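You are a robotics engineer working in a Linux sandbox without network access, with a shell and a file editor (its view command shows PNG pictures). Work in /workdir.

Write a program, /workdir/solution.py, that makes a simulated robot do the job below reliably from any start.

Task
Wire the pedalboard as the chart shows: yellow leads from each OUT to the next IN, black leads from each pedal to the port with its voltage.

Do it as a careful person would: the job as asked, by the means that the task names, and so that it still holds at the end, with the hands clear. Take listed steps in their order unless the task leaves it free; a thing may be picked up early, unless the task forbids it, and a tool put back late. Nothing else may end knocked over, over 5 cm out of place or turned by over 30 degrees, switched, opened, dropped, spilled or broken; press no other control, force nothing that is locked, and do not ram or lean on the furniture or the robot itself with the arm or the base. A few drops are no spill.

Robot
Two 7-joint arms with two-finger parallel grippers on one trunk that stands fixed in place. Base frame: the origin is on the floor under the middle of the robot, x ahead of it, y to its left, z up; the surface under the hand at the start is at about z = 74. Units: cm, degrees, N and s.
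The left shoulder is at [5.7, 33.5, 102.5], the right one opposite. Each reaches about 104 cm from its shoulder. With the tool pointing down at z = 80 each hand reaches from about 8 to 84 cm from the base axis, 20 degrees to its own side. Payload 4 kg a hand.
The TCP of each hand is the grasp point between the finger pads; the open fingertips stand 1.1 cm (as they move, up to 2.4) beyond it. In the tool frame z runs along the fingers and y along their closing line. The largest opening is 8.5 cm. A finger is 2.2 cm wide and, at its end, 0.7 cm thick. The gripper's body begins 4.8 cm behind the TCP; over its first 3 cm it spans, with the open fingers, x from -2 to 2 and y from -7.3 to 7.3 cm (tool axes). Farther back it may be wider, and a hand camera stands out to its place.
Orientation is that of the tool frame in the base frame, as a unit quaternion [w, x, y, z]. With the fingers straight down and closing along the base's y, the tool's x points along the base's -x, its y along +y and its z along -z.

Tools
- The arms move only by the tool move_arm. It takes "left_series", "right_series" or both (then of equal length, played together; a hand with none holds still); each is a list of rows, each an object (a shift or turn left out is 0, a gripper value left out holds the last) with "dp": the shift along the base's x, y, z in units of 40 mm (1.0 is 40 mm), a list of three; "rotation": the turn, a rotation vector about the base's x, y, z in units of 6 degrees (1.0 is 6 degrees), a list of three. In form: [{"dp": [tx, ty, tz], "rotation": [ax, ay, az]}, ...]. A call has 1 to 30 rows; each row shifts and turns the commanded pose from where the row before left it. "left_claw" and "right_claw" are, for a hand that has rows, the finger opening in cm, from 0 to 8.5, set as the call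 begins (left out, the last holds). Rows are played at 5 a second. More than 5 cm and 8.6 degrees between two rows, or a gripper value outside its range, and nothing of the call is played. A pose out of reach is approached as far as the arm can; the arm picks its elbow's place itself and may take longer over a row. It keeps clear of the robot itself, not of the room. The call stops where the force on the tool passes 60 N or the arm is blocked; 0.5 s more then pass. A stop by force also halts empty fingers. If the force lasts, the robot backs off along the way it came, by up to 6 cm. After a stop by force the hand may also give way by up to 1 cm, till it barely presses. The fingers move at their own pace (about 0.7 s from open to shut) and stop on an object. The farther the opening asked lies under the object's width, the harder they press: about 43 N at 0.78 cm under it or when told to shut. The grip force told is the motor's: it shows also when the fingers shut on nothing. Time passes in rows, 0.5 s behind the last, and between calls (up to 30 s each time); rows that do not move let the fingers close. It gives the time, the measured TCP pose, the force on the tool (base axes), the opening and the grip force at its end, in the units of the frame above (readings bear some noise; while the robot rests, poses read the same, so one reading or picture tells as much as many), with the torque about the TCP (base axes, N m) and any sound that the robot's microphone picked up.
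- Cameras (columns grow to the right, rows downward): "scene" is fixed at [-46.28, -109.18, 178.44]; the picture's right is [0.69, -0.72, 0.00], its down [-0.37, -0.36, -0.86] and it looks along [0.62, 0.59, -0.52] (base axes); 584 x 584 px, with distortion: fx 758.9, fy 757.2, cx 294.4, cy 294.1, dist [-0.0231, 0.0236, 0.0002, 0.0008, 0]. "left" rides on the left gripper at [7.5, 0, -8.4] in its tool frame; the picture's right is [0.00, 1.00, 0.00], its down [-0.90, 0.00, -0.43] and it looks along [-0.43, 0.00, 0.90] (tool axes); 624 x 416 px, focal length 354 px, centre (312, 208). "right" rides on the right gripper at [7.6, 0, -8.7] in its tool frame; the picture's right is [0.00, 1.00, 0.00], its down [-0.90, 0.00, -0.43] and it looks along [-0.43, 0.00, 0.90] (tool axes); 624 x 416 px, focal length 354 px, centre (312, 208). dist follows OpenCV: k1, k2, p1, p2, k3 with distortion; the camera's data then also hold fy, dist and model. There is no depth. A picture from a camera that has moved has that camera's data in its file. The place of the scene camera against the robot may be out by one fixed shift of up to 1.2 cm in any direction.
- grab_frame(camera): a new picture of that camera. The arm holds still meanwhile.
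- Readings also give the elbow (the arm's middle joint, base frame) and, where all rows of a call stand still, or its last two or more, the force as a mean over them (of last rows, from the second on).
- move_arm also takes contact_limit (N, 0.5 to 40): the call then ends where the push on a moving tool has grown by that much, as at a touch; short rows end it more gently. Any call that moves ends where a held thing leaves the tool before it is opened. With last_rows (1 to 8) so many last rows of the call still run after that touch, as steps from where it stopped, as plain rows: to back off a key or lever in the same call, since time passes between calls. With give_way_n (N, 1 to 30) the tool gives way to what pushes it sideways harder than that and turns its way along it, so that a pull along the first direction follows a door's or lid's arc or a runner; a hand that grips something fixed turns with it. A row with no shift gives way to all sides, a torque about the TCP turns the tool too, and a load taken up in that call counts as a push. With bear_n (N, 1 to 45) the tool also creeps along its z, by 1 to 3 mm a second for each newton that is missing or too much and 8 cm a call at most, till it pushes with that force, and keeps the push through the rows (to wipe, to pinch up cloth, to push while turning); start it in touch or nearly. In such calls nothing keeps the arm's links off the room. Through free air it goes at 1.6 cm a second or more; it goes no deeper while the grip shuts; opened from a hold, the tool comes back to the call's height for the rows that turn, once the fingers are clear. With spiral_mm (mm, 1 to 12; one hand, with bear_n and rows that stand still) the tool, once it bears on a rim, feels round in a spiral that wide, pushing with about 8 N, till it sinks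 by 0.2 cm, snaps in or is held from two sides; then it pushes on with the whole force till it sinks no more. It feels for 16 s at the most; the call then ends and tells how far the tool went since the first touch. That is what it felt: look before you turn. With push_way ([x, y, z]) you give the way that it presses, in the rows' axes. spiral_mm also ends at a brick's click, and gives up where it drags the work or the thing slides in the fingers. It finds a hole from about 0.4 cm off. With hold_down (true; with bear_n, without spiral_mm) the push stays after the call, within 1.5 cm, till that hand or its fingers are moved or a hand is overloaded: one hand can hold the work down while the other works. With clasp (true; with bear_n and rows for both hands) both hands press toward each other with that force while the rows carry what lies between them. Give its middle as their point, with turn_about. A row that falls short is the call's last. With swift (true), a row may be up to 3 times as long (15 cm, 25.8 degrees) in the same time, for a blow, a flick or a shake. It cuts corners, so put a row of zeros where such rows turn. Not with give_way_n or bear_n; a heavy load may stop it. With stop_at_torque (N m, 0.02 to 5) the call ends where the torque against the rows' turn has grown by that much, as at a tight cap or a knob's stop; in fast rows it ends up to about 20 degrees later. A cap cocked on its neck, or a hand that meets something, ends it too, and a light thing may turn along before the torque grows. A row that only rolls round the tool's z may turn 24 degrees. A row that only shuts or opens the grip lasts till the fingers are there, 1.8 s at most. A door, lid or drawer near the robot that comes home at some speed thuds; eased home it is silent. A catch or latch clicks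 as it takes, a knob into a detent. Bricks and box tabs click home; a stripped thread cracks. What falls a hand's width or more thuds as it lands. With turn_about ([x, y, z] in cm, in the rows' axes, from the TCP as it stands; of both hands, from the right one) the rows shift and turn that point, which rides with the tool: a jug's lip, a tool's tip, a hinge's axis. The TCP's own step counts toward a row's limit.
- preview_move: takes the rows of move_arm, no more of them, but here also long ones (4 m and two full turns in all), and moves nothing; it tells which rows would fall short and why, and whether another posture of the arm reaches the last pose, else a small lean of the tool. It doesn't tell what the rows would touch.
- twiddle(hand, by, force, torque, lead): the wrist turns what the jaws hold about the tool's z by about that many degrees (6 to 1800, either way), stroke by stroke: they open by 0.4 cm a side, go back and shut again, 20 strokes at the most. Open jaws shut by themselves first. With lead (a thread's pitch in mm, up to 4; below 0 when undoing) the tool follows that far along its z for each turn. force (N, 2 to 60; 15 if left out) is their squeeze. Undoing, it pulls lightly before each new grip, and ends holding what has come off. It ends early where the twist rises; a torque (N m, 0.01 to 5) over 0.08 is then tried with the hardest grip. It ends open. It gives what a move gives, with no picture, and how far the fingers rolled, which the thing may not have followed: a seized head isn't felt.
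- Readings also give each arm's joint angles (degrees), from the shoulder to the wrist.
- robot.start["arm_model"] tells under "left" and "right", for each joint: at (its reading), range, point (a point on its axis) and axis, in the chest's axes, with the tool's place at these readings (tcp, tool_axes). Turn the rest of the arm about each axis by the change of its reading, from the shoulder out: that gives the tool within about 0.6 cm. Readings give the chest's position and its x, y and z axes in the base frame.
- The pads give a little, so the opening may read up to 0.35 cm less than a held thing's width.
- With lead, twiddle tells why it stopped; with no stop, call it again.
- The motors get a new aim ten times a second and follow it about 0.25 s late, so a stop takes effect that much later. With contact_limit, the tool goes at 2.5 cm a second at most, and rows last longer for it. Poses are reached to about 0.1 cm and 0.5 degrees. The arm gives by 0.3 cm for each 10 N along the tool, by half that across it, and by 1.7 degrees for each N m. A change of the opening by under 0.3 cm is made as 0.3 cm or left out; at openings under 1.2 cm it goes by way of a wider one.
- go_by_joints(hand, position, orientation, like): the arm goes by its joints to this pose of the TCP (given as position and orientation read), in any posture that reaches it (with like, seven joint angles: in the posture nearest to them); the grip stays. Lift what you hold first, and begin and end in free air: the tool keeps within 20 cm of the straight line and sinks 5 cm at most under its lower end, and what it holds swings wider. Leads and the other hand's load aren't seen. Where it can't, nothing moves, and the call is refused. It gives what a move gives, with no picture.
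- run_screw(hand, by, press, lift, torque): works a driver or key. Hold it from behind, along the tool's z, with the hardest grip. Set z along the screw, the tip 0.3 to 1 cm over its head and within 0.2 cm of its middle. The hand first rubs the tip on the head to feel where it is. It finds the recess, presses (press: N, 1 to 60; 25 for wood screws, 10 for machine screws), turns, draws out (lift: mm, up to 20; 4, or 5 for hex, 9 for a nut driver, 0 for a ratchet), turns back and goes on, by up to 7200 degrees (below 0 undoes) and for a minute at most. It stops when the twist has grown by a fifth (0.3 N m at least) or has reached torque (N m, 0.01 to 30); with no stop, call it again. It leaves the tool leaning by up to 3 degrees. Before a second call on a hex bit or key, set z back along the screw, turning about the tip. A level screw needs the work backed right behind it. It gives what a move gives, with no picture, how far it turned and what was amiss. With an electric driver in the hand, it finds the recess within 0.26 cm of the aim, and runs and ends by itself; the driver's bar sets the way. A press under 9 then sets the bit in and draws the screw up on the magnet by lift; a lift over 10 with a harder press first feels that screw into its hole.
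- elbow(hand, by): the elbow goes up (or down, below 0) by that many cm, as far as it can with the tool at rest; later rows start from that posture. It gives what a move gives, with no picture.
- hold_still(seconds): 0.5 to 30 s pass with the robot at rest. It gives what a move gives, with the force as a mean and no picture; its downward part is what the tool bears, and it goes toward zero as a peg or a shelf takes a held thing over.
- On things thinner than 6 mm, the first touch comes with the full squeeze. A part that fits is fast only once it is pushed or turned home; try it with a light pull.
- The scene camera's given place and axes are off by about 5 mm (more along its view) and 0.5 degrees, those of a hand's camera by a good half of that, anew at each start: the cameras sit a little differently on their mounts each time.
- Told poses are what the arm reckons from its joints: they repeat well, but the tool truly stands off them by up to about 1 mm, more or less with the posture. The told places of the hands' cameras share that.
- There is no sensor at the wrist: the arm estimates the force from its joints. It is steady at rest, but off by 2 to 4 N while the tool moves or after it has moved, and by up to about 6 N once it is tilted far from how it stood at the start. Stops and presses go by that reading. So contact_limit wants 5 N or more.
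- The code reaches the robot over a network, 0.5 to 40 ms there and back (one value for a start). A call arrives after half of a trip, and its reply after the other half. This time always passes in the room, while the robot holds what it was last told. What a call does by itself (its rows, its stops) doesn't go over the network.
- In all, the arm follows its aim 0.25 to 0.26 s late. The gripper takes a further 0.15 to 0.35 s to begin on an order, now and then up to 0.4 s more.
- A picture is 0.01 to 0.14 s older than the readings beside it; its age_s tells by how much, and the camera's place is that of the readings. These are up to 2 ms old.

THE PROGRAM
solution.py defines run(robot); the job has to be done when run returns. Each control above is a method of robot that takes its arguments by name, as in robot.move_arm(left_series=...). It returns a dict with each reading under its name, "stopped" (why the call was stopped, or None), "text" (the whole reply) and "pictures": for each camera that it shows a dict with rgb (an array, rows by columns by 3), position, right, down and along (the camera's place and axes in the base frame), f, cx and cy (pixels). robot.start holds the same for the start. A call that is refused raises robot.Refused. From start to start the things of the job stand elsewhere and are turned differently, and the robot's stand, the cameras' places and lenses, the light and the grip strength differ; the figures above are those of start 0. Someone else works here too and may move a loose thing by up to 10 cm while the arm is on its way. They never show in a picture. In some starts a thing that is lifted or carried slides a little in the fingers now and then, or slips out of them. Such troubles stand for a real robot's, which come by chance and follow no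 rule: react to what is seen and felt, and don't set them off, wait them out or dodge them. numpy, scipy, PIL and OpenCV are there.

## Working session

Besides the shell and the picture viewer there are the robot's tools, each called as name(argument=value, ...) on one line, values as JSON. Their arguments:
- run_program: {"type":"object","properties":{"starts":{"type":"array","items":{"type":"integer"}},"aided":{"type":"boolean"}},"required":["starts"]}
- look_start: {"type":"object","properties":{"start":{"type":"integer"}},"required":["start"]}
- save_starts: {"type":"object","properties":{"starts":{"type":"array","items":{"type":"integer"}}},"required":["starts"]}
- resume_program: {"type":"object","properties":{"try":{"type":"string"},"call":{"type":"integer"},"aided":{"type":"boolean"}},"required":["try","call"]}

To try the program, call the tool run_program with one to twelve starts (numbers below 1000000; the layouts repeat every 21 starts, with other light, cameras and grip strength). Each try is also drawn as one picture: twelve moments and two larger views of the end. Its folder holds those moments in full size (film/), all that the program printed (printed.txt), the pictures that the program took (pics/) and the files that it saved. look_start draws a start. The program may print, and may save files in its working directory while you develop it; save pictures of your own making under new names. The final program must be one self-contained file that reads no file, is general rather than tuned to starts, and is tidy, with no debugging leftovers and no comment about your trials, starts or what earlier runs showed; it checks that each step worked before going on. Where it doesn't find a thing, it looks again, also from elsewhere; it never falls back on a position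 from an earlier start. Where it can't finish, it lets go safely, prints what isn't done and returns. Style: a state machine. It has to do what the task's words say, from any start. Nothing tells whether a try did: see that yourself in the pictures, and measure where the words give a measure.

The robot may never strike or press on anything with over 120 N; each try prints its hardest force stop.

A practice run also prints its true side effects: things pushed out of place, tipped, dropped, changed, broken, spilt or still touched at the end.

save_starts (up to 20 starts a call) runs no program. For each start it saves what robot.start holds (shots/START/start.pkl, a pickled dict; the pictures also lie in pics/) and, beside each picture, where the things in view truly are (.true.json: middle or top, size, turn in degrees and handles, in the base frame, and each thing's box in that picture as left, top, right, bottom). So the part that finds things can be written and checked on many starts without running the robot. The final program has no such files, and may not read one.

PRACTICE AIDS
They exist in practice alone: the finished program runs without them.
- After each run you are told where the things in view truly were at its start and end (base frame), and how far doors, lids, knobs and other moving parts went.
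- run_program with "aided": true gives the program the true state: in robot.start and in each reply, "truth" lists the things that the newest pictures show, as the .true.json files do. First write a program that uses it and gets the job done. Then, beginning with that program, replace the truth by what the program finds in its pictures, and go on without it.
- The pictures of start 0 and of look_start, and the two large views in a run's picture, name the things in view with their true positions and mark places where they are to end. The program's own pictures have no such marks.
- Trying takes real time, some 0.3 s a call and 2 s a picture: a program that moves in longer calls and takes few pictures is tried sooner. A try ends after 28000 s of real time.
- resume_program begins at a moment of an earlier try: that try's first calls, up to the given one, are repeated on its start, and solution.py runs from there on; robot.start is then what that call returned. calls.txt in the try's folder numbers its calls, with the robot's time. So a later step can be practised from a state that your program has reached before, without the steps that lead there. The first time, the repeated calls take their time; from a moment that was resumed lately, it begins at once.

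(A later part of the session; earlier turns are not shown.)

```bash
cd /workdir; cat dev/spy.py; cat tmp/br.py tmp/lg.py tmp/sv.py tmp/ed.py; cat dev/build.py dev/resume.py
```

```text
import pickle as _pickle, time as _time, traceback as _tb
_LOG = open('log.txt', 'a', buffering=1)
def log(*a): print(*a, file=_LOG)
np.set_printoptions(suppress=True, linewidth=250, precision=2)
class Spy:
    """Development wrapper: logs calls and saves pictures."""
    def __init__(s, robot):
        s.r = robot; s.start = robot.start; s.Refused = robot.Refused; s.n = 0; s.c = 0; s.last = dict(robot.start); s.arms = None; s.tag = ''
    def __getattr__(s, name):
        def call(**kw):
            try: rep = getattr(s.r, name)(**kw)
            except s.Refused as e: log('   REFUSED', name, str(e)[:200]); s.c += 1; raise
            s.c += 1
            if name == 'preview_move':
                if 'fall short' in rep['text']: log('   #%d preview:' % s.c, rep['text'][:230].replace('\n', ' '))
                return rep
            s.last.update(rep)
            if name == 'grab_frame':
                cam = kw['camera']; d = dict(rep['pictures'][cam]); d.update(cam=cam, tag=s.tag, call=s.c, truth=rep.get('truth'), reading={k: v for k, v in s.last.items() if k.startswith(('left_', 'right_'))})
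                if s.arms and cam != 'scene':
                    f = s.arms.frames[cam]; d.update(frame=(f.origin.copy(), f.yaw), mount=s.arms.mounts[cam].copy())
                _pickle.dump(d, open('p%03d.pkl' % s.n, 'wb')); log('   #%d pic %d %s %s' % (s.c, s.n, cam, s.tag), [l for l in rep['text'].split('\n') if l.startswith('heard')] or ''); s.n += 1
                return rep
            out = '   #%d t=%.1f %s' % (s.c, rep['time'], name[:4])
            for h in HANDS:
                if h + '_series' in kw or kw.get('hand') == h:
                    w, x, y, z = rep[h + '_orientation']; f = s.arms.frames[h]
                    p = Pose.of(f.local(rep[h + '_position']), f.axes @ Rotation.from_quat([x, y, z, w]).as_matrix())
                    out += ' %s%s %s op%.2f F%s q%s' % (h[0], p.place.round(2), p.angles.round().astype(int), rep[h + '_opening'], np.round(np.array(rep[h + '_force']) @ f.axes.T).astype(int), np.round(rep[h + '_joint angles']).astype(int))
            extra = [l for l in rep['text'].split('\n') if 'joints allow' not in l and not l.startswith(('left_', 'right_', 'chest', 'time', 'stopped', 'stops so far'))]
            log('   ' + ' '.join(out.split()).replace('[ ', '['), {k: v for k, v in kw.items() if k in ('contact_limit', 'bear_n', 'by')} or '', ('STOP ' + rep['stopped'])[:150] if rep['stopped'] else '', extra or '')
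            return rep
        return call
def _pc(p): return '%s(%s y%.0f p%.0f m%.2f)' % (type(p).__name__ if not getattr(p, 'socket', None) else str(p.socket), ' '.join('%.2f' % x for x in p.middle), p.yaw, p.pitch, p.match)
def _mv(m): return '%s %s %s tilt%.0f turn%.0f roll%.0f -> %s %s' % (m.hold.hand, m.hold.piece.kind.name, _pc(m.hold.piece), m.hold.tilt, m.hold.turn, m.hold.roll, m.socket or 'lay', ' '.join('(%.0f %.0f y%.0f)' % (p[0], p[1], y) for p, y in m.stations))
def _dump(job):
    P = lambda p: dict(kind=p.kind.name, middle=p.middle, yaw=p.yaw, pitch=p.pitch, match=p.match, socket=p.socket and (p.socket.box, p.socket.label))
    return dict(sockets={k: (s.label, s.v) for k, s in job.sockets.items()} if job.sockets else None, edges=job.board and (job.board.front, job.board.left, job.board.right), plugged={(s.box, s.label): float(x) for s, x in job.plugged.items()},
                leads=job.planner and [dict(plugs=[P(p) for p in l.plugs], course=l.course) for l in job.planner.leads], frames={h: (f.origin, f.yaw) for h, f in job.arms.frames.items()}, mounts=job.arms.mounts,
                arm_model=job.arms.robot.start['arm_model'], chest=job.arms.robot.start['chest position'], n=job.arms.robot.n, call=job.arms.robot.c, tried=[l and job.links.index(l) for l in job.tried])
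class DevJob(Job):
    surveys = 0
    def step(self, state):
        spy = self.arms.robot; spy.tag = state.name; nb = len(self.setbacks); t = _time.process_time()
        if (_time.time() - T0 > DEV_LIMIT or len(self.made) > 36) and state is State.PLAN: log('TIME LIMIT'); print('DEV TIME LIMIT'); return State.FINISH
        nxt = super().step(state)
        log('%s -> %s cpu %.1f %s' % (state.name, nxt.name, _time.process_time() - t, 'SETBACK' if len(self.setbacks) > nb else ''))
        if state is State.READ_SOCKETS and self.sockets: log('sockets', [(s.label, round(float(s.v), 2)) for s in self.sockets.values()], self.arms.frames, self.arms.mounts)
        if state is State.SURVEY and self.planner:
            log('S%d edges %s ok=%s' % (self.surveys, np.round([self.board.front, self.board.left, self.board.right], 1), self.is_as_expected(self.planner.leads)))
            for l in self.planner.leads:
                if len(l.sockets) < 2: log('     ', l.kind.name, *map(_pc, l.plugs))
            _pickle.dump(_dump(self), open('s%03d.pkl' % self.surveys, 'wb')); self.surveys += 1
        if state is State.PLAN and nxt is State.LOOK: log('MOVE %d' % len(self.tried), _mv(self.move))
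        if state is State.INSPECT: log('   plugged', {str(s): round(float(x), 2) for s, x in self.plugged.items() if x}, len(self.plugged))
        if state is State.AIM: log('   slide %.2f' % self.move.hold.slide)
        if state in (State.ENTER, State.SEAT): log('   depth %.2f' % self.tip()[0])
        if state is State.WITHDRAW: log('   withdraw', _mv(self.move))
        if state is State.LOOK: log('   seen', _pc(self.move.hold.piece))
        return nxt
DEV_PICS, DEV_LIMIT, T0 = True, 2700, _time.time()
def run(robot):
    spy = Spy(robot); job = DevJob(spy); spy.arms = job.arms
    try: job.run()
    except Exception: log(_tb.format_exc()); print(_tb.format_exc()[-600:])
    print('moves', len(job.tried), 'setbacks', len(job.setbacks), 'plugged', len(job.plugged), 'open', len(job.open_links), 'sim %.0f' % spy.last['time'], 'wall %.0f' % (_time.time() - T0))
import sys,re
# one line per move: number, hand, kind, place, hold, goal, remarks
for run in sys.argv[1:]:
    print('==',run); out=[]
    for l in open(f'/workdir/runs/{run}/log.txt'):
        m=re.match(r'MOVE (\d+) (\w)\w+ (\w)\w+ (.*?)\((\S+) (\S+) \S+ y(\S+) p\S+ m(\S+)\) tilt(\S+) turn(\S+) roll(\S+) -> (.*?) ?(\(.*)?$',l)
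        if m:
            n,h,k,ty,u,v,y,mt,t,tu,ro,goal,st=m.groups()
            out.append('%s %s%s%s(%.0f,%.0f,y%s)%s%s%s>%s'%(n,h,k.upper(),{'Plug':'','Piece':'c'}.get(ty,'@'),float(u),float(v),y,'t'+t if float(t) else '','T'*(abs(float(tu))>1),'R'*(abs(float(ro))>1),goal.replace(' ','') if goal!='lay' else st[st.rfind('('):].replace(' ',',')))
        elif out:
            if 'SETBACK' in l: out[-1]+=' !'+l.split()[0]
            elif 'ok=False' in l: out[-1]+=' ?'
            elif 'heard' in l and 'pop' in l: out[-1]+=' POP'
            elif 'heard' in l and 'thud' in l: out[-1]+=' THUD'
            elif 'STOP' in l and 'contact_limit' not in l and 'bear_n' not in l: out[-1]+=' STOP'
            elif 'spiral' in l or ("'bear_n': 9" in l): out[-1]+=' spi'
            elif 'bear_n' in l: out[-1]+=' rock'
            elif l.startswith(('Trace','TIME','NOTE')): out[-1]+=' '+l.strip()[:60]
    print(' | '.join(out))
import sys,re
# lg.py run [brief|ins|from-to move]
run=sys.argv[1]; mode=sys.argv[2] if len(sys.argv)>2 else 'brief'
L=open(f'/workdir/runs/{run}/log.txt').read().split('\n')
def clean(l,q=False):
    l=re.sub(r'"(left|right) joints allow[^"]*",? ?','',l).replace('[]','').replace('the commanded pose','cmd').replace('the force on the tool changed by as much as was asked','touch')
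    l=re.sub(r'; cmd.*?(\[|$)',r' \1',l)
    l=l.replace("'contact_limit'",'cl').replace("'bear_n'",'bear').replace('it sank and bears again, or is held from two sides','sank').replace(' move ',' ').replace('   #','#')
    return (l if q else re.sub(r' q\[[^]]*\]','',l))[:250].rstrip()
if mode=='brief':
    for i,l in enumerate(L):
        if l.startswith('MOVE'): print(clean(l).split(' (')[0].replace('turn0 ','').replace('turn-0 ','').replace('roll0 ','')+(' '+l[l.rfind('('):] if '-> lay' in l else ''))
        elif l.startswith(('Trace','TIME','NOTE')) or 'SETBACK' in l or 'ok=False' in l or 'REFUSED' in l or 'pop' in l or ('STOP' in l and 'contact_limit' not in l and 'bear_n' not in l): print('    ',clean(l)[:170])
elif mode=='ins':
    for l in L:
        if l.startswith('MOVE'): mv=l
        if l.startswith('   seen'): seen=l; first=True
        if 'bear_n' in l:
            if first: print(mv.split(' (')[0][:14],mv.split('-> ')[1].split(' (')[0],seen.split('(')[1]); first=False
            print('   ',clean(l)[:200])
else:
    a,b=(map(int,mode.split('-'))) if '-' in mode else (int(mode),)*2; on=False
    for l in L:
        if l.startswith('MOVE'): on=a<=int(l.split()[1])<=b
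        if on and not(' -> ' in l and 'cpu' in l and 'SETBACK' not in l): print(clean(l,len(sys.argv)>3))
"""sv.py run:move,move ... : stitched top views of the survey BEFORE each move, with the traced leads and the move"""
import sys,re; sys.path.insert(0,'/workdir/tmp')
from dat import *
ims=[]
for a in sys.argv[1:]:
    run,ms=a.split(':'); L=open(f'/workdir/runs/{run}/log.txt').read().split('\n')
    for m in ms.split(','):
        i=next((i for i,l in enumerate(L) if l.startswith(f'MOVE {m} ')),len(L)-1); j=max(k for k in range(i) if re.match(r'S\d+ ',L[k])); n=int(L[j].split()[0][1:])
        k=j-1; idx=[]
        while not re.match(r'(LET_GO|INSPECT|READ_CHART|PLAN) ->',L[k]):
            g=re.search(r'pic (\d+) \w+ SURVEY',L[k]); idx+=[int(g[1])] if g else []; k-=1
        P=[pic(raw(run,x)) for x in sorted(idx)[:2]]; D=pickle.load(open(f'/workdir/runs/{run}/s{n:03d}.pkl','rb')); v0=D['sockets']['grey','18V'][1]
        c=1/6.2; pts=S.grid(np.array([5,v0+60,0.4]),-c*S.INWARD,-c*S.LEFTWARD,int(34/c),int(124/c)); im=np.zeros(pts.shape[:2]+(3,),np.float32)
        for p in P:
            sel=(p.shows(pts)&((pts[...,1]>v0-4)==(p.hand=='left')))|(p.shows(pts)&(im.sum(-1)==0)); im[sel]=p.sample(p.rgb,pts)[sel]
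        im=np.ascontiguousarray(im[...,::-1].astype(np.uint8)); C=lambda p:(int((v0+60-p[1])/c),int((5-p[0])/c))
        for q,l in enumerate(D['leads']):
            col=[(255,0,0),(0,150,0),(0,0,255)][q%3]
            for p in l['course'][::2]: cv2.circle(im,C(p),1,col,-1)
            for p in l['plugs']: cv2.circle(im,C(p['middle']),9 if p['match'] else 4,col,1)
        g=re.match(r'MOVE.*?\((\S+) (\S+) .*',L[i])
        if g:
            st=re.findall(r'\((\S+) (\S+) y\S+\)',L[i]); path=[(float(g[1]),float(g[2]))]+[(float(a),float(b)) for a,b in st]
            for a,b in zip(path,path[1:]): cv2.arrowedLine(im,C(a),C(b),(255,0,255),1,tipLength=5/max(np.hypot(*np.subtract(C(a),C(b))),5))
        cv2.putText(im,run.split('start')[1]+':'+m+' p%d'%min(idx),(4,14),0,.5,(255,0,255),2); ims.append(im)
while len(ims)%2: ims.append(ims[0]*0)
cv2.imwrite('/workdir/tmp/v.png',np.vstack([np.hstack(ims[i:i+2]) for i in range(0,len(ims),2)]))
def sub(f,a,b):
    f='/workdir/'+f; s=open(f).read(); assert s.count(a)==1,(f,a,s.count(a)); open(f,'w').write(s.replace(a,b))
def between(f,a,b,new):
    f='/workdir/'+f; s=open(f).read(); assert s.count(a)==1,(f,a,s.count(a)); i=s.index(a); j=s.index(b,i+1) if b else len(s); open(f,'w').write(s[:i]+new+s[j:])
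import glob,sys
def core(): return ''.join(open(f).read() for f in sorted(glob.glob('/workdir/src/*.py')))
def load():
    import types; m=types.ModuleType('sol'); sys.modules['sol']=m; exec(compile(core(),'sol','exec'),m.__dict__); return m
if __name__=='__main__':
    open('/workdir/solution.py','w').write(core()+''.join('\n'+open(f).read() for f in sys.argv[1:]))
"""usage: resume.py RUN SURVEY extra.py  -> solution.py = core + spy + restored state (DUMP) + extra"""
import sys,pickle,numpy as np
sys.path.insert(0,'/workdir/dev'); import build
run,k=sys.argv[1],int(sys.argv[2]); D=pickle.load(open(f'/workdir/runs/{run}/s{k:03d}.pkl','rb'))
T=lambda x:np.asarray(x).tolist()
DUMP=dict(sockets={k:(l,float(v)) for k,(l,v) in D['sockets'].items()},edges=T(D['edges']),plugged=D['plugged'],frames={h:(T(o),float(y)) for h,(o,y) in D['frames'].items()},mounts={h:T(m) for h,m in D['mounts'].items()},arm_model={h:{k:T(x) for k,x in D['arm_model'][h].items()} for h in ('left','right')},chest=T(D['chest']),tried=D['tried'],call=D['call'])
code='''
DUMP=%r
def restored(robot):
    spy = Spy(robot); spy.start = dict(robot.start); spy.start['chest position'] = DUMP['chest']; spy.start['arm_model'] = DUMP['arm_model']
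    job = DevJob(spy); a = spy.arms = job.arms
    a.frames = {h: Frame(np.array(o), y) for h, (o, y) in DUMP['frames'].items()}; a.mounts = {h: np.array(m) for h, m in DUMP['mounts'].items()}
    job.sockets = {k: Socket(k[0], l, v) for k, (l, v) in DUMP['sockets'].items()}; job.board = Board(job.sockets); job.board.front, job.board.left, job.board.right = DUMP['edges']; job.board.edges_known = True
    job.links = list_links(job.sockets, ['red', 'blue', 'green', 'brown']); job.plugged = {next(s for s in job.sockets.values() if (s.box, s.label) == k): x for k, x in DUMP['plugged'].items()}; job.tried = [None if i is None else job.links[i] for i in DUMP['tried']]
    return spy, job
'''%DUMP
open('/workdir/solution.py','w').write(build.core()+open('/workdir/dev/spy.py').read()+code+''.join(open(f).read() for f in sys.argv[3:]))
print('survey call',D['call'])
```

```bash
cd /workdir; python3 tmp/br.py 018_start21 018_start23 018_start27 018_start31 018_start33 018_start37 018_start40 018_start30 018_start25 018_start22 018_start36 018_start41
```

```text
== 018_start21
1 rB(-7,-41,y-87)t-34>(-14,-54,y-96) | 2 rB(-5,-37,y-111)t-24>(-9,-54,y-96) ? | 3 rY(-18,6,y-94)>(-16,-59,y-90) ? | 4 lY(-8,8,y-93)t28>greenIN rock | 5 lY(-2,44,y87)>(-9,51,y99) ? | 6 lY(-15,12,y84)t12>blueOUT !CARRY | 7 lY(-17,12,y92)t20>blueOUT !CARRY | 8 lYc(-16,7,y89)>(-13,10,y98) ? | 9 rY(-13,13,y83)t20>blueOUT | 10 lY(-4,19,y-82)R>(-8,18,y-87) ? | 11 lY(-7,18,y-85)t12>blueIN rock rock rock !SEAT !UNHOOK ? | 12 lY@(-2,16,y0)t12>blueIN ? | 13 lY(-15,40,y84)t12>redOUT ? | 14 rB(-9,-54,y-101)>(-12,-60,y-102) | 15 rB(-9,-17,y83)>(-14,-2,y90) | 16 lBc(-14,-8,y82)>(-13,4,y90) | 17 lB(-14,11,y97)t20>red9V spi rock rock rock !SEAT !UNHOOK | 18 lB(-3,26,y15)t12>red9V spi | 19 lB(-14,-4,y-82)t12>grey9V spi rock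 rock rock !SEAT !UNHOOK | 20 lB(-3,2,y-42)t20>grey9V spi | 21 rBc(-4,-42,y113)T>(-11,-40,y113) | 22 rB(-5,-18,y57)t28>blue12V spi rock rock rock !SEAT !UNHOOK | 23 lB(-4,14,y34)t12>blue12V !GRASP !UNHOOK | 24 lB(-4,14,y33)t20>blue12V spi rock rock rock !SEAT | 25 lBc(-10,11,y72)t-12>(-9,5,y86) | 26 lBc(-14,1,y41)>(-16,-2,y41) | 27 lBc(-15,4,y45)>(-9,0,y88) | 28 lBc(-14,-1,y35)t12>(-15,3,y35) | 29 lBc(-15,3,y47)>(-16,10,y47) | 30 rB(-13,-44,y-85)>(-10,-57,y-86) | 31 rB(-14,-12,y-65)t12>grey12V | 32 lBc(-10,14,y34)t24>(-10,19,y91) | 33 lBc(-15,7,y102)>(-14,13,y102) | 34 lB(-11,14,y-80)t6>blue12V !GRASP | 35 lB(-11,14,y-78)t-24>(-10,25,y91) | 36 lB(-9,24,y32)t20>blue12V !LOOK | 37 lB(-9,24,y33)t12>blue12V !GRASP ? TIME LIMIT
== 018_start23
1 rB(-13,-49,y-101)>(-16,-57,y-104) | 2 rB(-1,-44,y-71)t-12>(-7,-53,y-90) | 3 rY(-3,-2,y-89)R>(-12,-57,y-93) | 4 rY(-8,3,y-89)t6>greenIN | 5 lY(-12,15,y81)t12>blueOUT !CARRY | 6 lY(-16,38,y93)>(-16,54,y92) | 7 lY(-14,14,y83)t20>blueOUT | 8 lY(-16,21,y-92)t12>blueIN rock | 9 lY(-20,40,y102)t12>redOUT | 10 lB(-16,-6,y89)t6>red9V | 11 lB(-16,-3,y-89)t12>grey9V | 12 rB(-8,-17,y95)t28>blue12V !LOOK | 13 rB(-8,-17,y95)t20>blue12V spi rock rock rock !SEAT | 14 lB@(-2,14,y0)t12>blue12V rock rock rock !SEAT !UNHOOK | 15 lB(-3,14,y19)t20>blue12V spi | 16 rB(-14,-50,y-102)t-12>(-16,-47,y-103) | 17 rBc(-11,-19,y68)t-34>(-14,-18,y85) | 18 rB(-9,-17,y-74)t12>grey12V | 19 rB(-12,-10,y69)t12>grey18V spi rock rock rock !SEAT !UNHOOK | 20 rB@(-2,0,y0)t12>grey18V !GRASP | 21 rB@(-2,0,y0)t12>grey18V !GRASP | 22 rB@(-2,0,y0)t12>(-16,16,y95) !GRASP | 23 rB@(-2,0,y0)t12>(-16,16,y95) !GRASP | 24 rB@(-2,0,y0)t12>(-16,16,y95) !GRASP | 25 rB@(-2,0,y0)t12>(-16,16,y95) !GRASP | 26 rB@(-2,0,y0)t12>(-16,16,y95) !GRASP | 27 rB@(-2,0,y0)t12>(-16,16,y95) !GRASP | 28 rB@(-2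,0,y0)t12>(-16,16,y95) !GRASP | 29 rB@(-2,0,y0)t12>(-16,16,y95) !GRASP | 30 rB@(-2,0,y0)t12>(-16,16,y95) !GRASP | 31 rB@(-2,0,y0)t12>(-16,16,y95) !GRASP | 32 rB@(-2,0,y0)t12>(-16,16,y95) !GRASP | 33 rB@(-2,0,y0)t12>(-16,16,y95) !GRASP | 34 rB@(-2,0,y0)t12>(-16,16,y95) !GRASP | 35 rB@(-2,0,y0)t12>(-16,16,y95) !GRASP | 36 rB@(-2,0,y0)t12>(-16,16,y95) !GRASP | 37 rB@(-2,0,y0)t12>(-16,16,y95) !GRASP TIME LIMIT
== 018_start27
1 lB(-7,-44,y-91)t-44T>(-13,-46,y-101) | 2 lY(-11,10,y-91)t-44T>(-10,-48,y-90) !LOOK | 3 lYc(-11,18,y-91)t24>(-10,-39,y-90) | 4 lYc(-3,40,y-95)>(-8,38,y-95) | 5 lYc(-5,19,y-73)t12>(-7,17,y-90) | 6 lY(-9,11,y-95)t12>greenIN !CARRY | 7 lY(-9,7,y-91)t20>greenIN rock | 8 lY(-15,48,y89)>(-16,60,y91) | 9 lY(-14,20,y82)t20>blueOUT | 10 lY(-16,27,y-91)t20>blueIN | 11 lY(-19,46,y102)>(-16,50,y105) | 12 lY(-17,47,y94)t12>redOUT | 13 lB(-15,5,y84)t12>red9V spi rock rock rock !SEAT !UNHOOK | 14 lB@(-2,32,y0)t12>red9V rock rock rock !SEAT !UNHOOK | 15 lB@(-2,32,y0)t12>(-9,51,y85) | 16 lBc(-11,-8,y-90)t12>(-15,-24,y-92) | 17 lB(-13,14,y-98)t20>grey9V spi | 18 lB(-11,41,y70)t6>red9V spi | 19 lBc(-14,-1,y96)T>(-15,3,y90) | 20 lB(-15,8,y89)t20>blue12V spi rock rock rock !SEAT !UNHOOK | 21 lBc(-10,19,y24)t12>(-11,13,y79) | 22 lBc(-17,3,y60)>(-14,3,y60) | 23 lB(-11,20,y119)t-24T>(-16,21,y93) | 24 lB(-17,21,y99)t12>blue12V | 25 lB(-15,-8,y-88)t12>grey12V spi rock !SEAT | 26 lB@(-2,3,y0)t12>grey12V rock rock rock !SEAT !UNHOOK | 27 lB(-6,-10,y79)t12>grey18V | 28 lY(-11,-14,y82)TR>(-16,-15,y99) !GRASP !UNHOOK | 29 lYc(-12,-29,y72)>(-15,-26,y72) | 30 lYc(-15,-38,y-73)t24>(-15,-41,y-92) | 31 lB(-10,-24,y-81)t12>green18V spi !SEAT | 32 lB(-4,-11,y-16)t20>green18V | 33 lYc(-13,-20,y94)T>(-11,-16,y82) | 34 lYc(-12,-18,y80)T>(-14,-20,y94) | 35 lY(-15,-13,y96)T>(-16,-10,y96) | 36 lY(-17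,-10,y99)T>(-12,-10,y88) | 37 lY(-12,-10,y89)t20>greenOUT TIME LIMIT
== 018_start31
1 rB(-20,-45,y-104)>(-16,-57,y-96) | 2 rB(-6,-49,y-94)>(-9,-54,y-98) | 3 rY(-13,3,y-93)>(-7,-58,y-89) | 4 rY(-9,4,y-92)t6>greenIN | 5 lY(-3,36,y91)>(-15,53,y104) | 6 lY(-15,13,y84)t12>blueOUT rock | 7 lY(-7,21,y-77)t12>blueIN !CARRY | 8 lY(-7,21,y-77)t20>blueIN rock | 9 lY(-18,40,y97)t12>redOUT rock | 10 rB(-9,-16,y86)t12>(-7,12,y86) | 11 lB(-7,12,y63)t12>red9V spi | 12 rYc(-6,-25,y-79)t24>(-12,-48,y-90) | 13 lBc(-10,13,y-99)>(-12,15,y-99) | 14 lBc(-12,7,y-91)t-44T>(-14,10,y-91) | 15 lBc(-15,4,y-85)>(-8,2,y-84) | 16 lBc(-13,9,y-84)>(-10,7,y-84) | 17 lBc(-10,13,y-100)>(-7,17,y-100) | 18 lBc(-8,3,y-107)>(-14,2,y-100) | 19 lB(-11,-4,y-114)t12>grey9V spi !WITHDRAW | 20 rB(-16,-4,y-117)t12>grey9V spi rock | 21 rBc(-6,-32,y82)t-44T>(-11,-28,y82) | 22 rB(-5,-14,y56)t28>blue12V spi rock rock rock !SEAT !UNHOOK | 23 lB@(-2,14,y0)t12>blue12V !GRASP | 24 lB@(-2,14,y0)t12>blue12V !GRASP | 25 lB@(-2,14,y0)t12>(-16,15,y102) !GRASP | 26 lB@(-2,14,y0)t12>(-16,15,y102) !GRASP | 27 lB@(-2,14,y0)t12>(-16,15,y102) !GRASP | 28 lB@(-2,14,y0)t12>(-16,15,y102) !GRASP | 29 lB@(-2,14,y0)t12>(-16,15,y102) !GRASP | 30 lB@(-2,14,y0)t12>(-16,15,y102) !GRASP | 31 lB@(-2,14,y0)t12>(-16,15,y102) !GRASP | 32 lB@(-2,14,y0)t12>(-16,15,y102) !GRASP | 33 lB@(-2,14,y0)t12>(-16,15,y102) !GRASP | 34 lB@(-2,14,y0)t12>(-16,15,y102) !GRASP | 35 lB@(-2,14,y0)t12>(-16,15,y102) !GRASP | 36 lB@(-2,14,y0)t12>(-16,15,y102) !GRASP | 37 lB@(-2,14,y0)t12>(-16,15,y102) !GRASP TIME LIMIT
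== 018_start33
1 rB(-11,-46,y-93)>(-13,-54,y-102) | 2 rB(-6,-43,y-94)>(-7,-54,y-87) | 3 rY(-9,3,y-97)>(-12,-58,y-92) | 4 lY(-3,10,y-96)R>(-13,6,y-112) | 5 rY(-13,7,y-108)t12>greenIN | 6 lY(-13,13,y79)t12>blueOUT | 7 lY(-17,6,y-88)t12>blueIN | 8 lY(-19,39,y98)t12>redOUT | 9 lB(-16,-6,y89)>(-16,0,y90) | 10 lB(-16,1,y89)t12>red9V | 11 rB(-15,-3,y-88)t12>grey9V | 12 rB(-9,-16,y95)t20>blue12V spi rock rock rock !SEAT !UNHOOK | 13 lB(-2,14,y8)t12>blue12V spi !WITHDRAW | 14 lB(-18,16,y84)t20>blue12V spi rock rock rock !SEAT | 15 lB(-3,15,y19)t6>blue12V !GRASP !UNHOOK | 16 lBc(-7,13,y54)>(-7,24,y90) !LOOK | 17 lB(-3,15,y19)t20>blue12V spi rock rock rock !SEAT !UNHOOK | 18 lBc(-9,11,y78)t-24>(-14,6,y101) | 19 lB(-11,11,y45)t-12>(-16,11,y105) | 20 lB(-16,12,y108)R>(-16,15,y103) | 21 lBc(-15,10,y69)>(-9,10,y91) | 22 lBc(-8,12,y113)T>(-9,15,y90) !LOOK | 23 rBc(-13,-7,y70)t24>(-10,-9,y70) | 24 rBc(-7,0,y92)>(-4,-3,y92) !LOOK | 25 rBc(-7,2,y93)t12>(-10,1,y93) | 26 lBc(-9,11,y98)t-12>(-14,21,y93) | 27 rB(-14,-9,y-86)t12>grey12V spi | 28 lBc(-17,17,y108)>(-10,17,y91) | 29 lBc(-10,15,y78)t12>(-4,15,y78) !LOOK | 30 lBc(-10,11,y87)t-24>(-6,11,y87) !LOOK | 31 lBc(-9,18,y84)t-12>(-13,11,y105) | 32 lBc(-17,14,y90)>(-11,17,y94) ? | 33 lBc(-16,12,y93)>(-16,15,y93) | 34 lB(-12,19,y-57)t12>blue12V !GRASP | 35 lBc(-15,16,y87)t24>(-8,12,y83) ? | 36 lBc(-7,-3,y141)t12T>(-4,-0,y141) | 37 rB(-14,19,y106)t20>blue12V !LOOK TIME LIMIT
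== 018_start37
1 rB(-10,-41,y-88)>(-15,-52,y-95) | 2 rB(-4,-45,y-78)t-12>(-12,-57,y-96) | 3 rY(-4,1,y-84)R>(-18,-54,y-95) | 4 rY(-14,-0,y-88)t12>greenIN spi | 5 lY(-3,48,y89)>(-9,53,y102) | 6 lY(-17,13,y91)t12>blueOUT !CARRY | 7 rY(-18,13,y94)t12>blueOUT spi | 8 lYc(-4,33,y-77)>(-9,31,y-77) | 9 lY(-5,19,y-69)t12>blueIN | 10 lY(-16,41,y90)t12>redOUT | 11 rB(-12,-16,y86)>(-13,6,y89) | 12 lBc(-14,-2,y80)>(-15,19,y91) | 13 lB(-18,27,y108)t12>red9V | 14 rB(-15,-2,y-87)t12>grey9V | 15 rB(-7,-21,y90)R>(-10,-19,y88) | 16 rB(-6,-16,y75)t20>blue12V spi rock rock rock !SEAT | 17 lBc(-10,13,y51)t-12>(-9,5,y81) | 18 lBc(-14,2,y22)>(-14,-2,y22) | 19 lBc(-13,0,y33)t12>(-14,5,y33) | 20 lBc(-13,4,y34)t24>(-15,11,y34) | 21 rB(-18,-8,y-66)t12>grey12V spi | 22 lBc(-10,15,y47)t12>(-13,19,y100) !LOOK | 23 lB(-2,16,y-1)t12>blue12V !LOOK | 24 lB(-2,16,y-1)t20>blue12V !LOOK | 25 lB(-2,16,y0)t6>blue12V !LOOK | 26 lBc(-11,14,y48)>(-9,11,y87) !LOOK | 27 rB(-2,16,y-1)t20>blue12V !GRASP !UNHOOK | 28 rBc(-10,15,y46)t12>(-8,19,y84) !LOOK | 29 rBc(-6,-3,y184)T>(-10,2,y184) POP !CARRY | 30 rB(-5,-3,y-23)t12>grey12V spi | 31 lB(-4,20,y29)t12>blue12V !GRASP !UNHOOK | 32 rBc(-10,15,y61)>(-13,19,y100) | 33 lB(-6,12,y-41)t20>blue12V spi rock rock rock !SEAT | 34 lB(-5,16,y-29)t6>blue12V !GRASP | 35 lB(-6,15,y-32)t12>blue12V spi | 36 rB(-10,-18,y96)t12>grey18V | 37 rB(-13,-28,y-86)t12>green18V spi TIME LIMIT
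== 018_start40
1 rB(-11,-47,y-93)>(-13,-55,y-95) | 2 rB(-3,-45,y-88)T>(-9,-55,y-97) | 3 rY(-10,4,y-84)>(-16,-55,y-94) | 4 rY(-11,5,y-83)t12>greenIN rock !UNHOOK | 5 lY(-13,35,y85)>(-7,53,y82) | 6 rY(-10,15,y80)t12>blueOUT | 7 lY(-11,21,y-95)t12>blueIN | 8 lY(-15,40,y84)t12>redOUT rock | 9 rB(-16,-10,y90)t20>red9V spi rock rock rock !SEAT !UNHOOK | 10 rB(-15,-2,y-87)t12>grey9V spi rock rock rock !SEAT | 11 rB(-3,3,y-12)t20>grey9V | 12 lB(-3,27,y10)t6>red9V spi | 13 rB(-10,-18,y85)t12>blue12V spi | 14 rB(-11,-16,y-80)t12>grey12V spi rock rock rock !SEAT !UNHOOK | 15 rB(-3,-7,y-37)t20>grey12V | 16 rBc(-6,-35,y80)t24>(-9,-34,y80) | 17 rB(-4,-18,y70)R>(-7,-17,y87) | 18 rB(-7,-17,y82)t12>grey18V | 19 rB(-11,-29,y-81)t12>green18V spi rock rock rock !SEAT !UNHOOK | 20 rB@(-2,-14,y0)t12>green18V !GRASP | 21 rB@(-2,-14,y0)t12>green18V !GRASP | 22 rB@(-2,-14,y0)t12>(-9,-31,y-87) !GRASP | 23 rB@(-2,-14,y0)t12>(-9,-31,y-87) !GRASP | 24 rB@(-2,-14,y0)t12>(-9,-31,y-87) !GRASP | 25 rB@(-2,-14,y0)t12>(-10,-31,y-91) !GRASP | 26 rB@(-2,-14,y0)t12>(-10,-31,y-91) !GRASP | 27 rB@(-2,-14,y0)t12>(-9,-31,y-87) !GRASP | 28 rB@(-2,-14,y0)t12>(-9,-31,y-87) !GRASP | 29 rB@(-2,-14,y0)t12>(-9,-31,y-87) !GRASP | 30 rB@(-2,-14,y0)t12>(-9,-31,y-87) !GRASP | 31 rB@(-2,-14,y0)t12>(-10,-31,y-91) !GRASP | 32 rB@(-2,-14,y0)t12>(-10,-31,y-91) !GRASP | 33 rB@(-2,-14,y0)t12>(-10,-31,y-91) !GRASP | 34 rB@(-2,-14,y0)t12>(-10,-31,y-91) !GRASP | 35 rB@(-2,-14,y0)t12>(-10,-31,y-91) !GRASP | 36 rB@(-2,-14,y0)t12>(-9,-31,y-87) !GRASP | 37 rB@(-2,-14,y0)t12>(-9,-31,y-87) !GRASP TIME LIMIT
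== 018_start30
1 rB(-6,-43,y-89)>(-7,-52,y-91) | 2 rY(-8,5,y-99)t-12>(-16,-56,y-94) | 3 rY(-12,4,y-86)t6>greenIN | 4 lYc(-14,3,y104)>(-11,5,y104) | 5 lY(-16,44,y92)>(-7,55,y78) | 6 lY(-14,15,y82)t12>blueOUT | 7 lY(-14,23,y-104)t12>blueIN | 8 lY(-14,43,y81)t12>redOUT rock | 9 lB(-17,2,y100)t12>red9V spi | 10 rY(-17,-31,y-92)>(-12,-56,y-89) | 11 lBc(-11,12,y-101)>(-13,15,y-101) | 12 lBc(-13,10,y-84)>(-8,9,y-84) | 13 lBc(-13,12,y-88)>(-8,14,y-88) | 14 lBc(-12,9,y-93)t-34T>(-15,11,y-93) | 15 lB(-14,1,y-74)t20>grey9V spi | 16 rBc(-8,-34,y84)>(-15,-30,y84) !LOOK | 17 rBc(-8,-38,y88)>(-14,-35,y88) !CARRY | 18 rB(-7,-52,y-97)>(-7,-58,y-92) | 19 rB(-4,-14,y69)R>(-9,2,y86) | 20 rBc(-8,-10,y75)t24>(-14,-10,y75) | 21 lBc(-12,-8,y64)t12>(-11,-5,y64) !LOOK | 22 rBc(-14,-13,y73)>(-15,-16,y73) | 23 rBc(-11,-8,y57)t12>(-15,-3,y57) | 24 lBc(-14,-2,y38)>(-16,5,y38) | 25 lBc(-14,5,y20)>(-11,6,y73) | 26 lB(-3,9,y7)t12>blue12V !GRASP | 27 lB(-3,9,y6)t20>blue12V spi | 28 rB(-18,-14,y-109)t12>grey12V spi | 29 rY(-11,-49,y-92)>(-10,-53,y-88) | 30 rB(-8,-21,y93)t12>grey18V spi | 31 rYc(-12,-31,y82)>(-15,-31,y82) | 32 rB(-9,-28,y-77)t12>green18V spi rock rock rock !WITHDRAW | 33 rB(-9,-29,y-78)t20>green18V spi | 34 rY(-14,-20,y76)t20>greenOUT | 35 rY(-18,-39,y-95)t20>brownIN
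== 018_start25
1 rB(-5,-45,y-82)>(-7,-55,y-88) | 2 rB(-12,-49,y-103)>(-13,-54,y-105) | 3 rY(-11,6,y-91)>(-10,-58,y-90) | 4 lY(-7,7,y-97)>(-10,3,y-102) | 5 rY(-10,3,y-101)t12>greenIN | 6 lY(-13,13,y81)t12>blueOUT | 7 lY(-17,5,y-89)t12>blueIN rock rock rock !SEAT !UNHOOK | 8 lY@(-2,16,y0)t12>blueIN | 9 lY(-18,39,y91)t12>redOUT rock | 10 lB(-16,-6,y92)>(-16,2,y92) | 11 lB(-16,2,y90)t12>red9V spi | 12 rB(-15,-4,y-88)t12>grey9V spi | 13 rB(-4,-18,y75)R>(-15,-15,y92) !LOOK | 14 rB(-4,-18,y76)R>(-16,-10,y95) !LOOK | 15 rBc(-5,-22,y69)t-34T>(-15,-19,y92) !GRASP | 16 rB(-4,-18,y76)R>(-16,6,y94) !LOOK | 17 rBc(-5,-22,y69)t-34T>(-15,-3,y93) !LOOK | 18 rB(-4,-18,y76)R>(-16,11,y94) !LOOK | 19 rBc(-6,-24,y69)t-44T>(-13,-24,y90) | 20 rBc(-7,-51,y-91)>(-8,-48,y-87) | 21 rB(-10,-17,y123)T>(-10,-13,y94) | 22 rB(-10,-13,y96)t20>blue12V | 23 rY(-11,-55,y-85)>(-7,-58,y-83) | 24 rB(-12,-46,y-91)>(-12,-51,y-100) | 25 rBc(-10,-12,y-87)t-24>(-14,-10,y-100) | 26 rB(-15,-16,y-88)t12>grey12V | 27 rB(-8,-15,y69)t12>grey18V spi | 28 rY(-13,-26,y107)R>(-7,-19,y89) | 29 rY(-8,-52,y-90)>(-12,-58,y-97) | 30 rB(-12,-32,y-93)t12>green18V spi rock rock rock !SEAT !UNHOOK | 31 rB(-2,-16,y6)t28>green18V | 32 rY(-8,-26,y81)t20>greenOUT | 33 rY(-17,-41,y-92)t20>brownIN
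== 018_start22
1 rB(-16,-50,y-111)>(-16,-54,y-105) | 2 rB(-16,-42,y-88)>(-13,-58,y-93) | 3 rY(-4,-4,y-97)R>(-7,-58,y-92) | 4 rY(-9,6,y-82)t12>greenIN | 5 lY(-4,39,y73)>(-9,51,y95) | 6 lY(-17,12,y91)t12>blueOUT | 7 lY(-6,19,y-88)t12>blueIN | 8 lY(-15,40,y85)t12>redOUT | 9 lB(-14,-4,y94)>(-16,26,y95) | 10 lB(-16,26,y95)t12>red9V spi | 11 lB(-13,-4,y-83)R>(-16,-3,y-104) | 12 rB(-16,-3,y-91)t12>grey9V spi | 13 rB(-6,-18,y76)t20>blue12V spi | 14 rY(-9,-44,y-86)R>(-7,-58,y-84) | 15 rB(-13,-18,y-101)R>(-7,-18,y-84) | 16 rB(-7,-18,y-73)t12>grey12V spi rock rock rock !SEAT | 17 rB@(-2,-5,y0)t12>grey12V | 18 rB(-11,-13,y78)t12>grey18V spi | 19 rYc(-10,-36,y84)>(-7,-36,y84) | 20 rB(-12,-31,y-86)t12>green18V spi | 21 rY(-7,-25,y94)>(-10,-25,y95) | 22 rY(-10,-25,y97)t20>greenOUT rock | 23 rY(-16,-41,y-90)t20>brownIN rock
== 018_start36
1 rB(-7,-35,y-96)t-12>(-16,-53,y-104) | 2 rY(-6,3,y-94)t12>(-7,-58,y-92) | 3 rY(-11,7,y-81)t12>greenIN rock | 4 rB(-11,-41,y-85)R>(-10,-56,y-87) | 5 lY(-4,39,y90)>(-15,53,y105) | 6 rY(-17,13,y94)t12>blueOUT | 7 lY(-6,22,y-77)t12>blueIN | 8 lY(-19,40,y98)t12>redOUT | 9 rB(-14,-15,y93)t20>red9V | 10 rB(-14,-3,y-85)t12>grey9V | 11 rB(-7,-17,y56)t12>blue12V | 12 rB(-17,-15,y-94)t12>grey12V | 13 rB(-12,-20,y93)t12>grey18V | 14 rB(-14,-30,y-88)t12>green18V | 15 rY(-5,-25,y84)R>(-9,-25,y92) | 16 rY(-9,-25,y94)t20>greenOUT | 17 rY(-16,-41,y-88)t20>brownIN
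== 018_start41
1 rB(-10,-45,y-93)>(-13,-55,y-97) | 2 rB(-0,-50,y-86)>(-9,-55,y-99) | 3 rY(-5,3,y-87)R>(-7,-58,y-90) | 4 rY(-13,6,y-93)t12>greenIN | 5 lY(-17,40,y91)>(-16,53,y90) | 6 lY(-15,13,y87)t12>blueOUT | 7 lY(-17,20,y-92)t12>blueIN rock | 8 lY(-19,39,y101)t12>redOUT | 9 lB(-15,-6,y90)>(-16,0,y92) | 10 lB(-16,0,y90)t12>red9V | 11 rB(-15,-4,y-88)t12>grey9V spi | 12 rB(-9,-19,y84)t20>blue12V spi rock rock rock !SEAT !UNHOOK | 13 lBc(-10,13,y44)>(-10,4,y79) | 14 lBc(-14,0,y43)t12>(-15,7,y43) | 15 lBc(-10,13,y25)t24>(-9,9,y71) | 16 lBc(-10,13,y57)>(-15,23,y90) | 17 rB(-17,-9,y-88)t12>grey12V | 18 lB(-13,24,y46)t12>blue12V !LOOK | 19 lB(-13,24,y46)t20>blue12V !LOOK | 20 lB(-14,24,y50)t6>blue12V !LOOK | 21 lB(-13,24,y49)t12>blue12V !LOOK | 22 lBc(-15,16,y101)>(-10,17,y91) | 23 lB(-18,21,y57)t20>blue12V spi | 24 rBc(-5,-35,y80)t-34T>(-13,-34,y80) | 25 rB(-4,-20,y48)t28>grey18V spi rock rock rock !SEAT ? | 26 rB@(-2,-1,y0)t12>grey18V ? | 27 rY(-11,-48,y-82)>(-7,-58,y-85) | 28 rYc(-10,-35,y103)>(-7,-28,y90) | 29 rY(-7,-52,y-89)>(-12,-58,y-97) | 30 rB(-12,-31,y-95)t12>green18V | 31 rY(-8,-26,y82)t20>greenOUT | 32 rY(-17,-41,y-93)t20>brownIN
```

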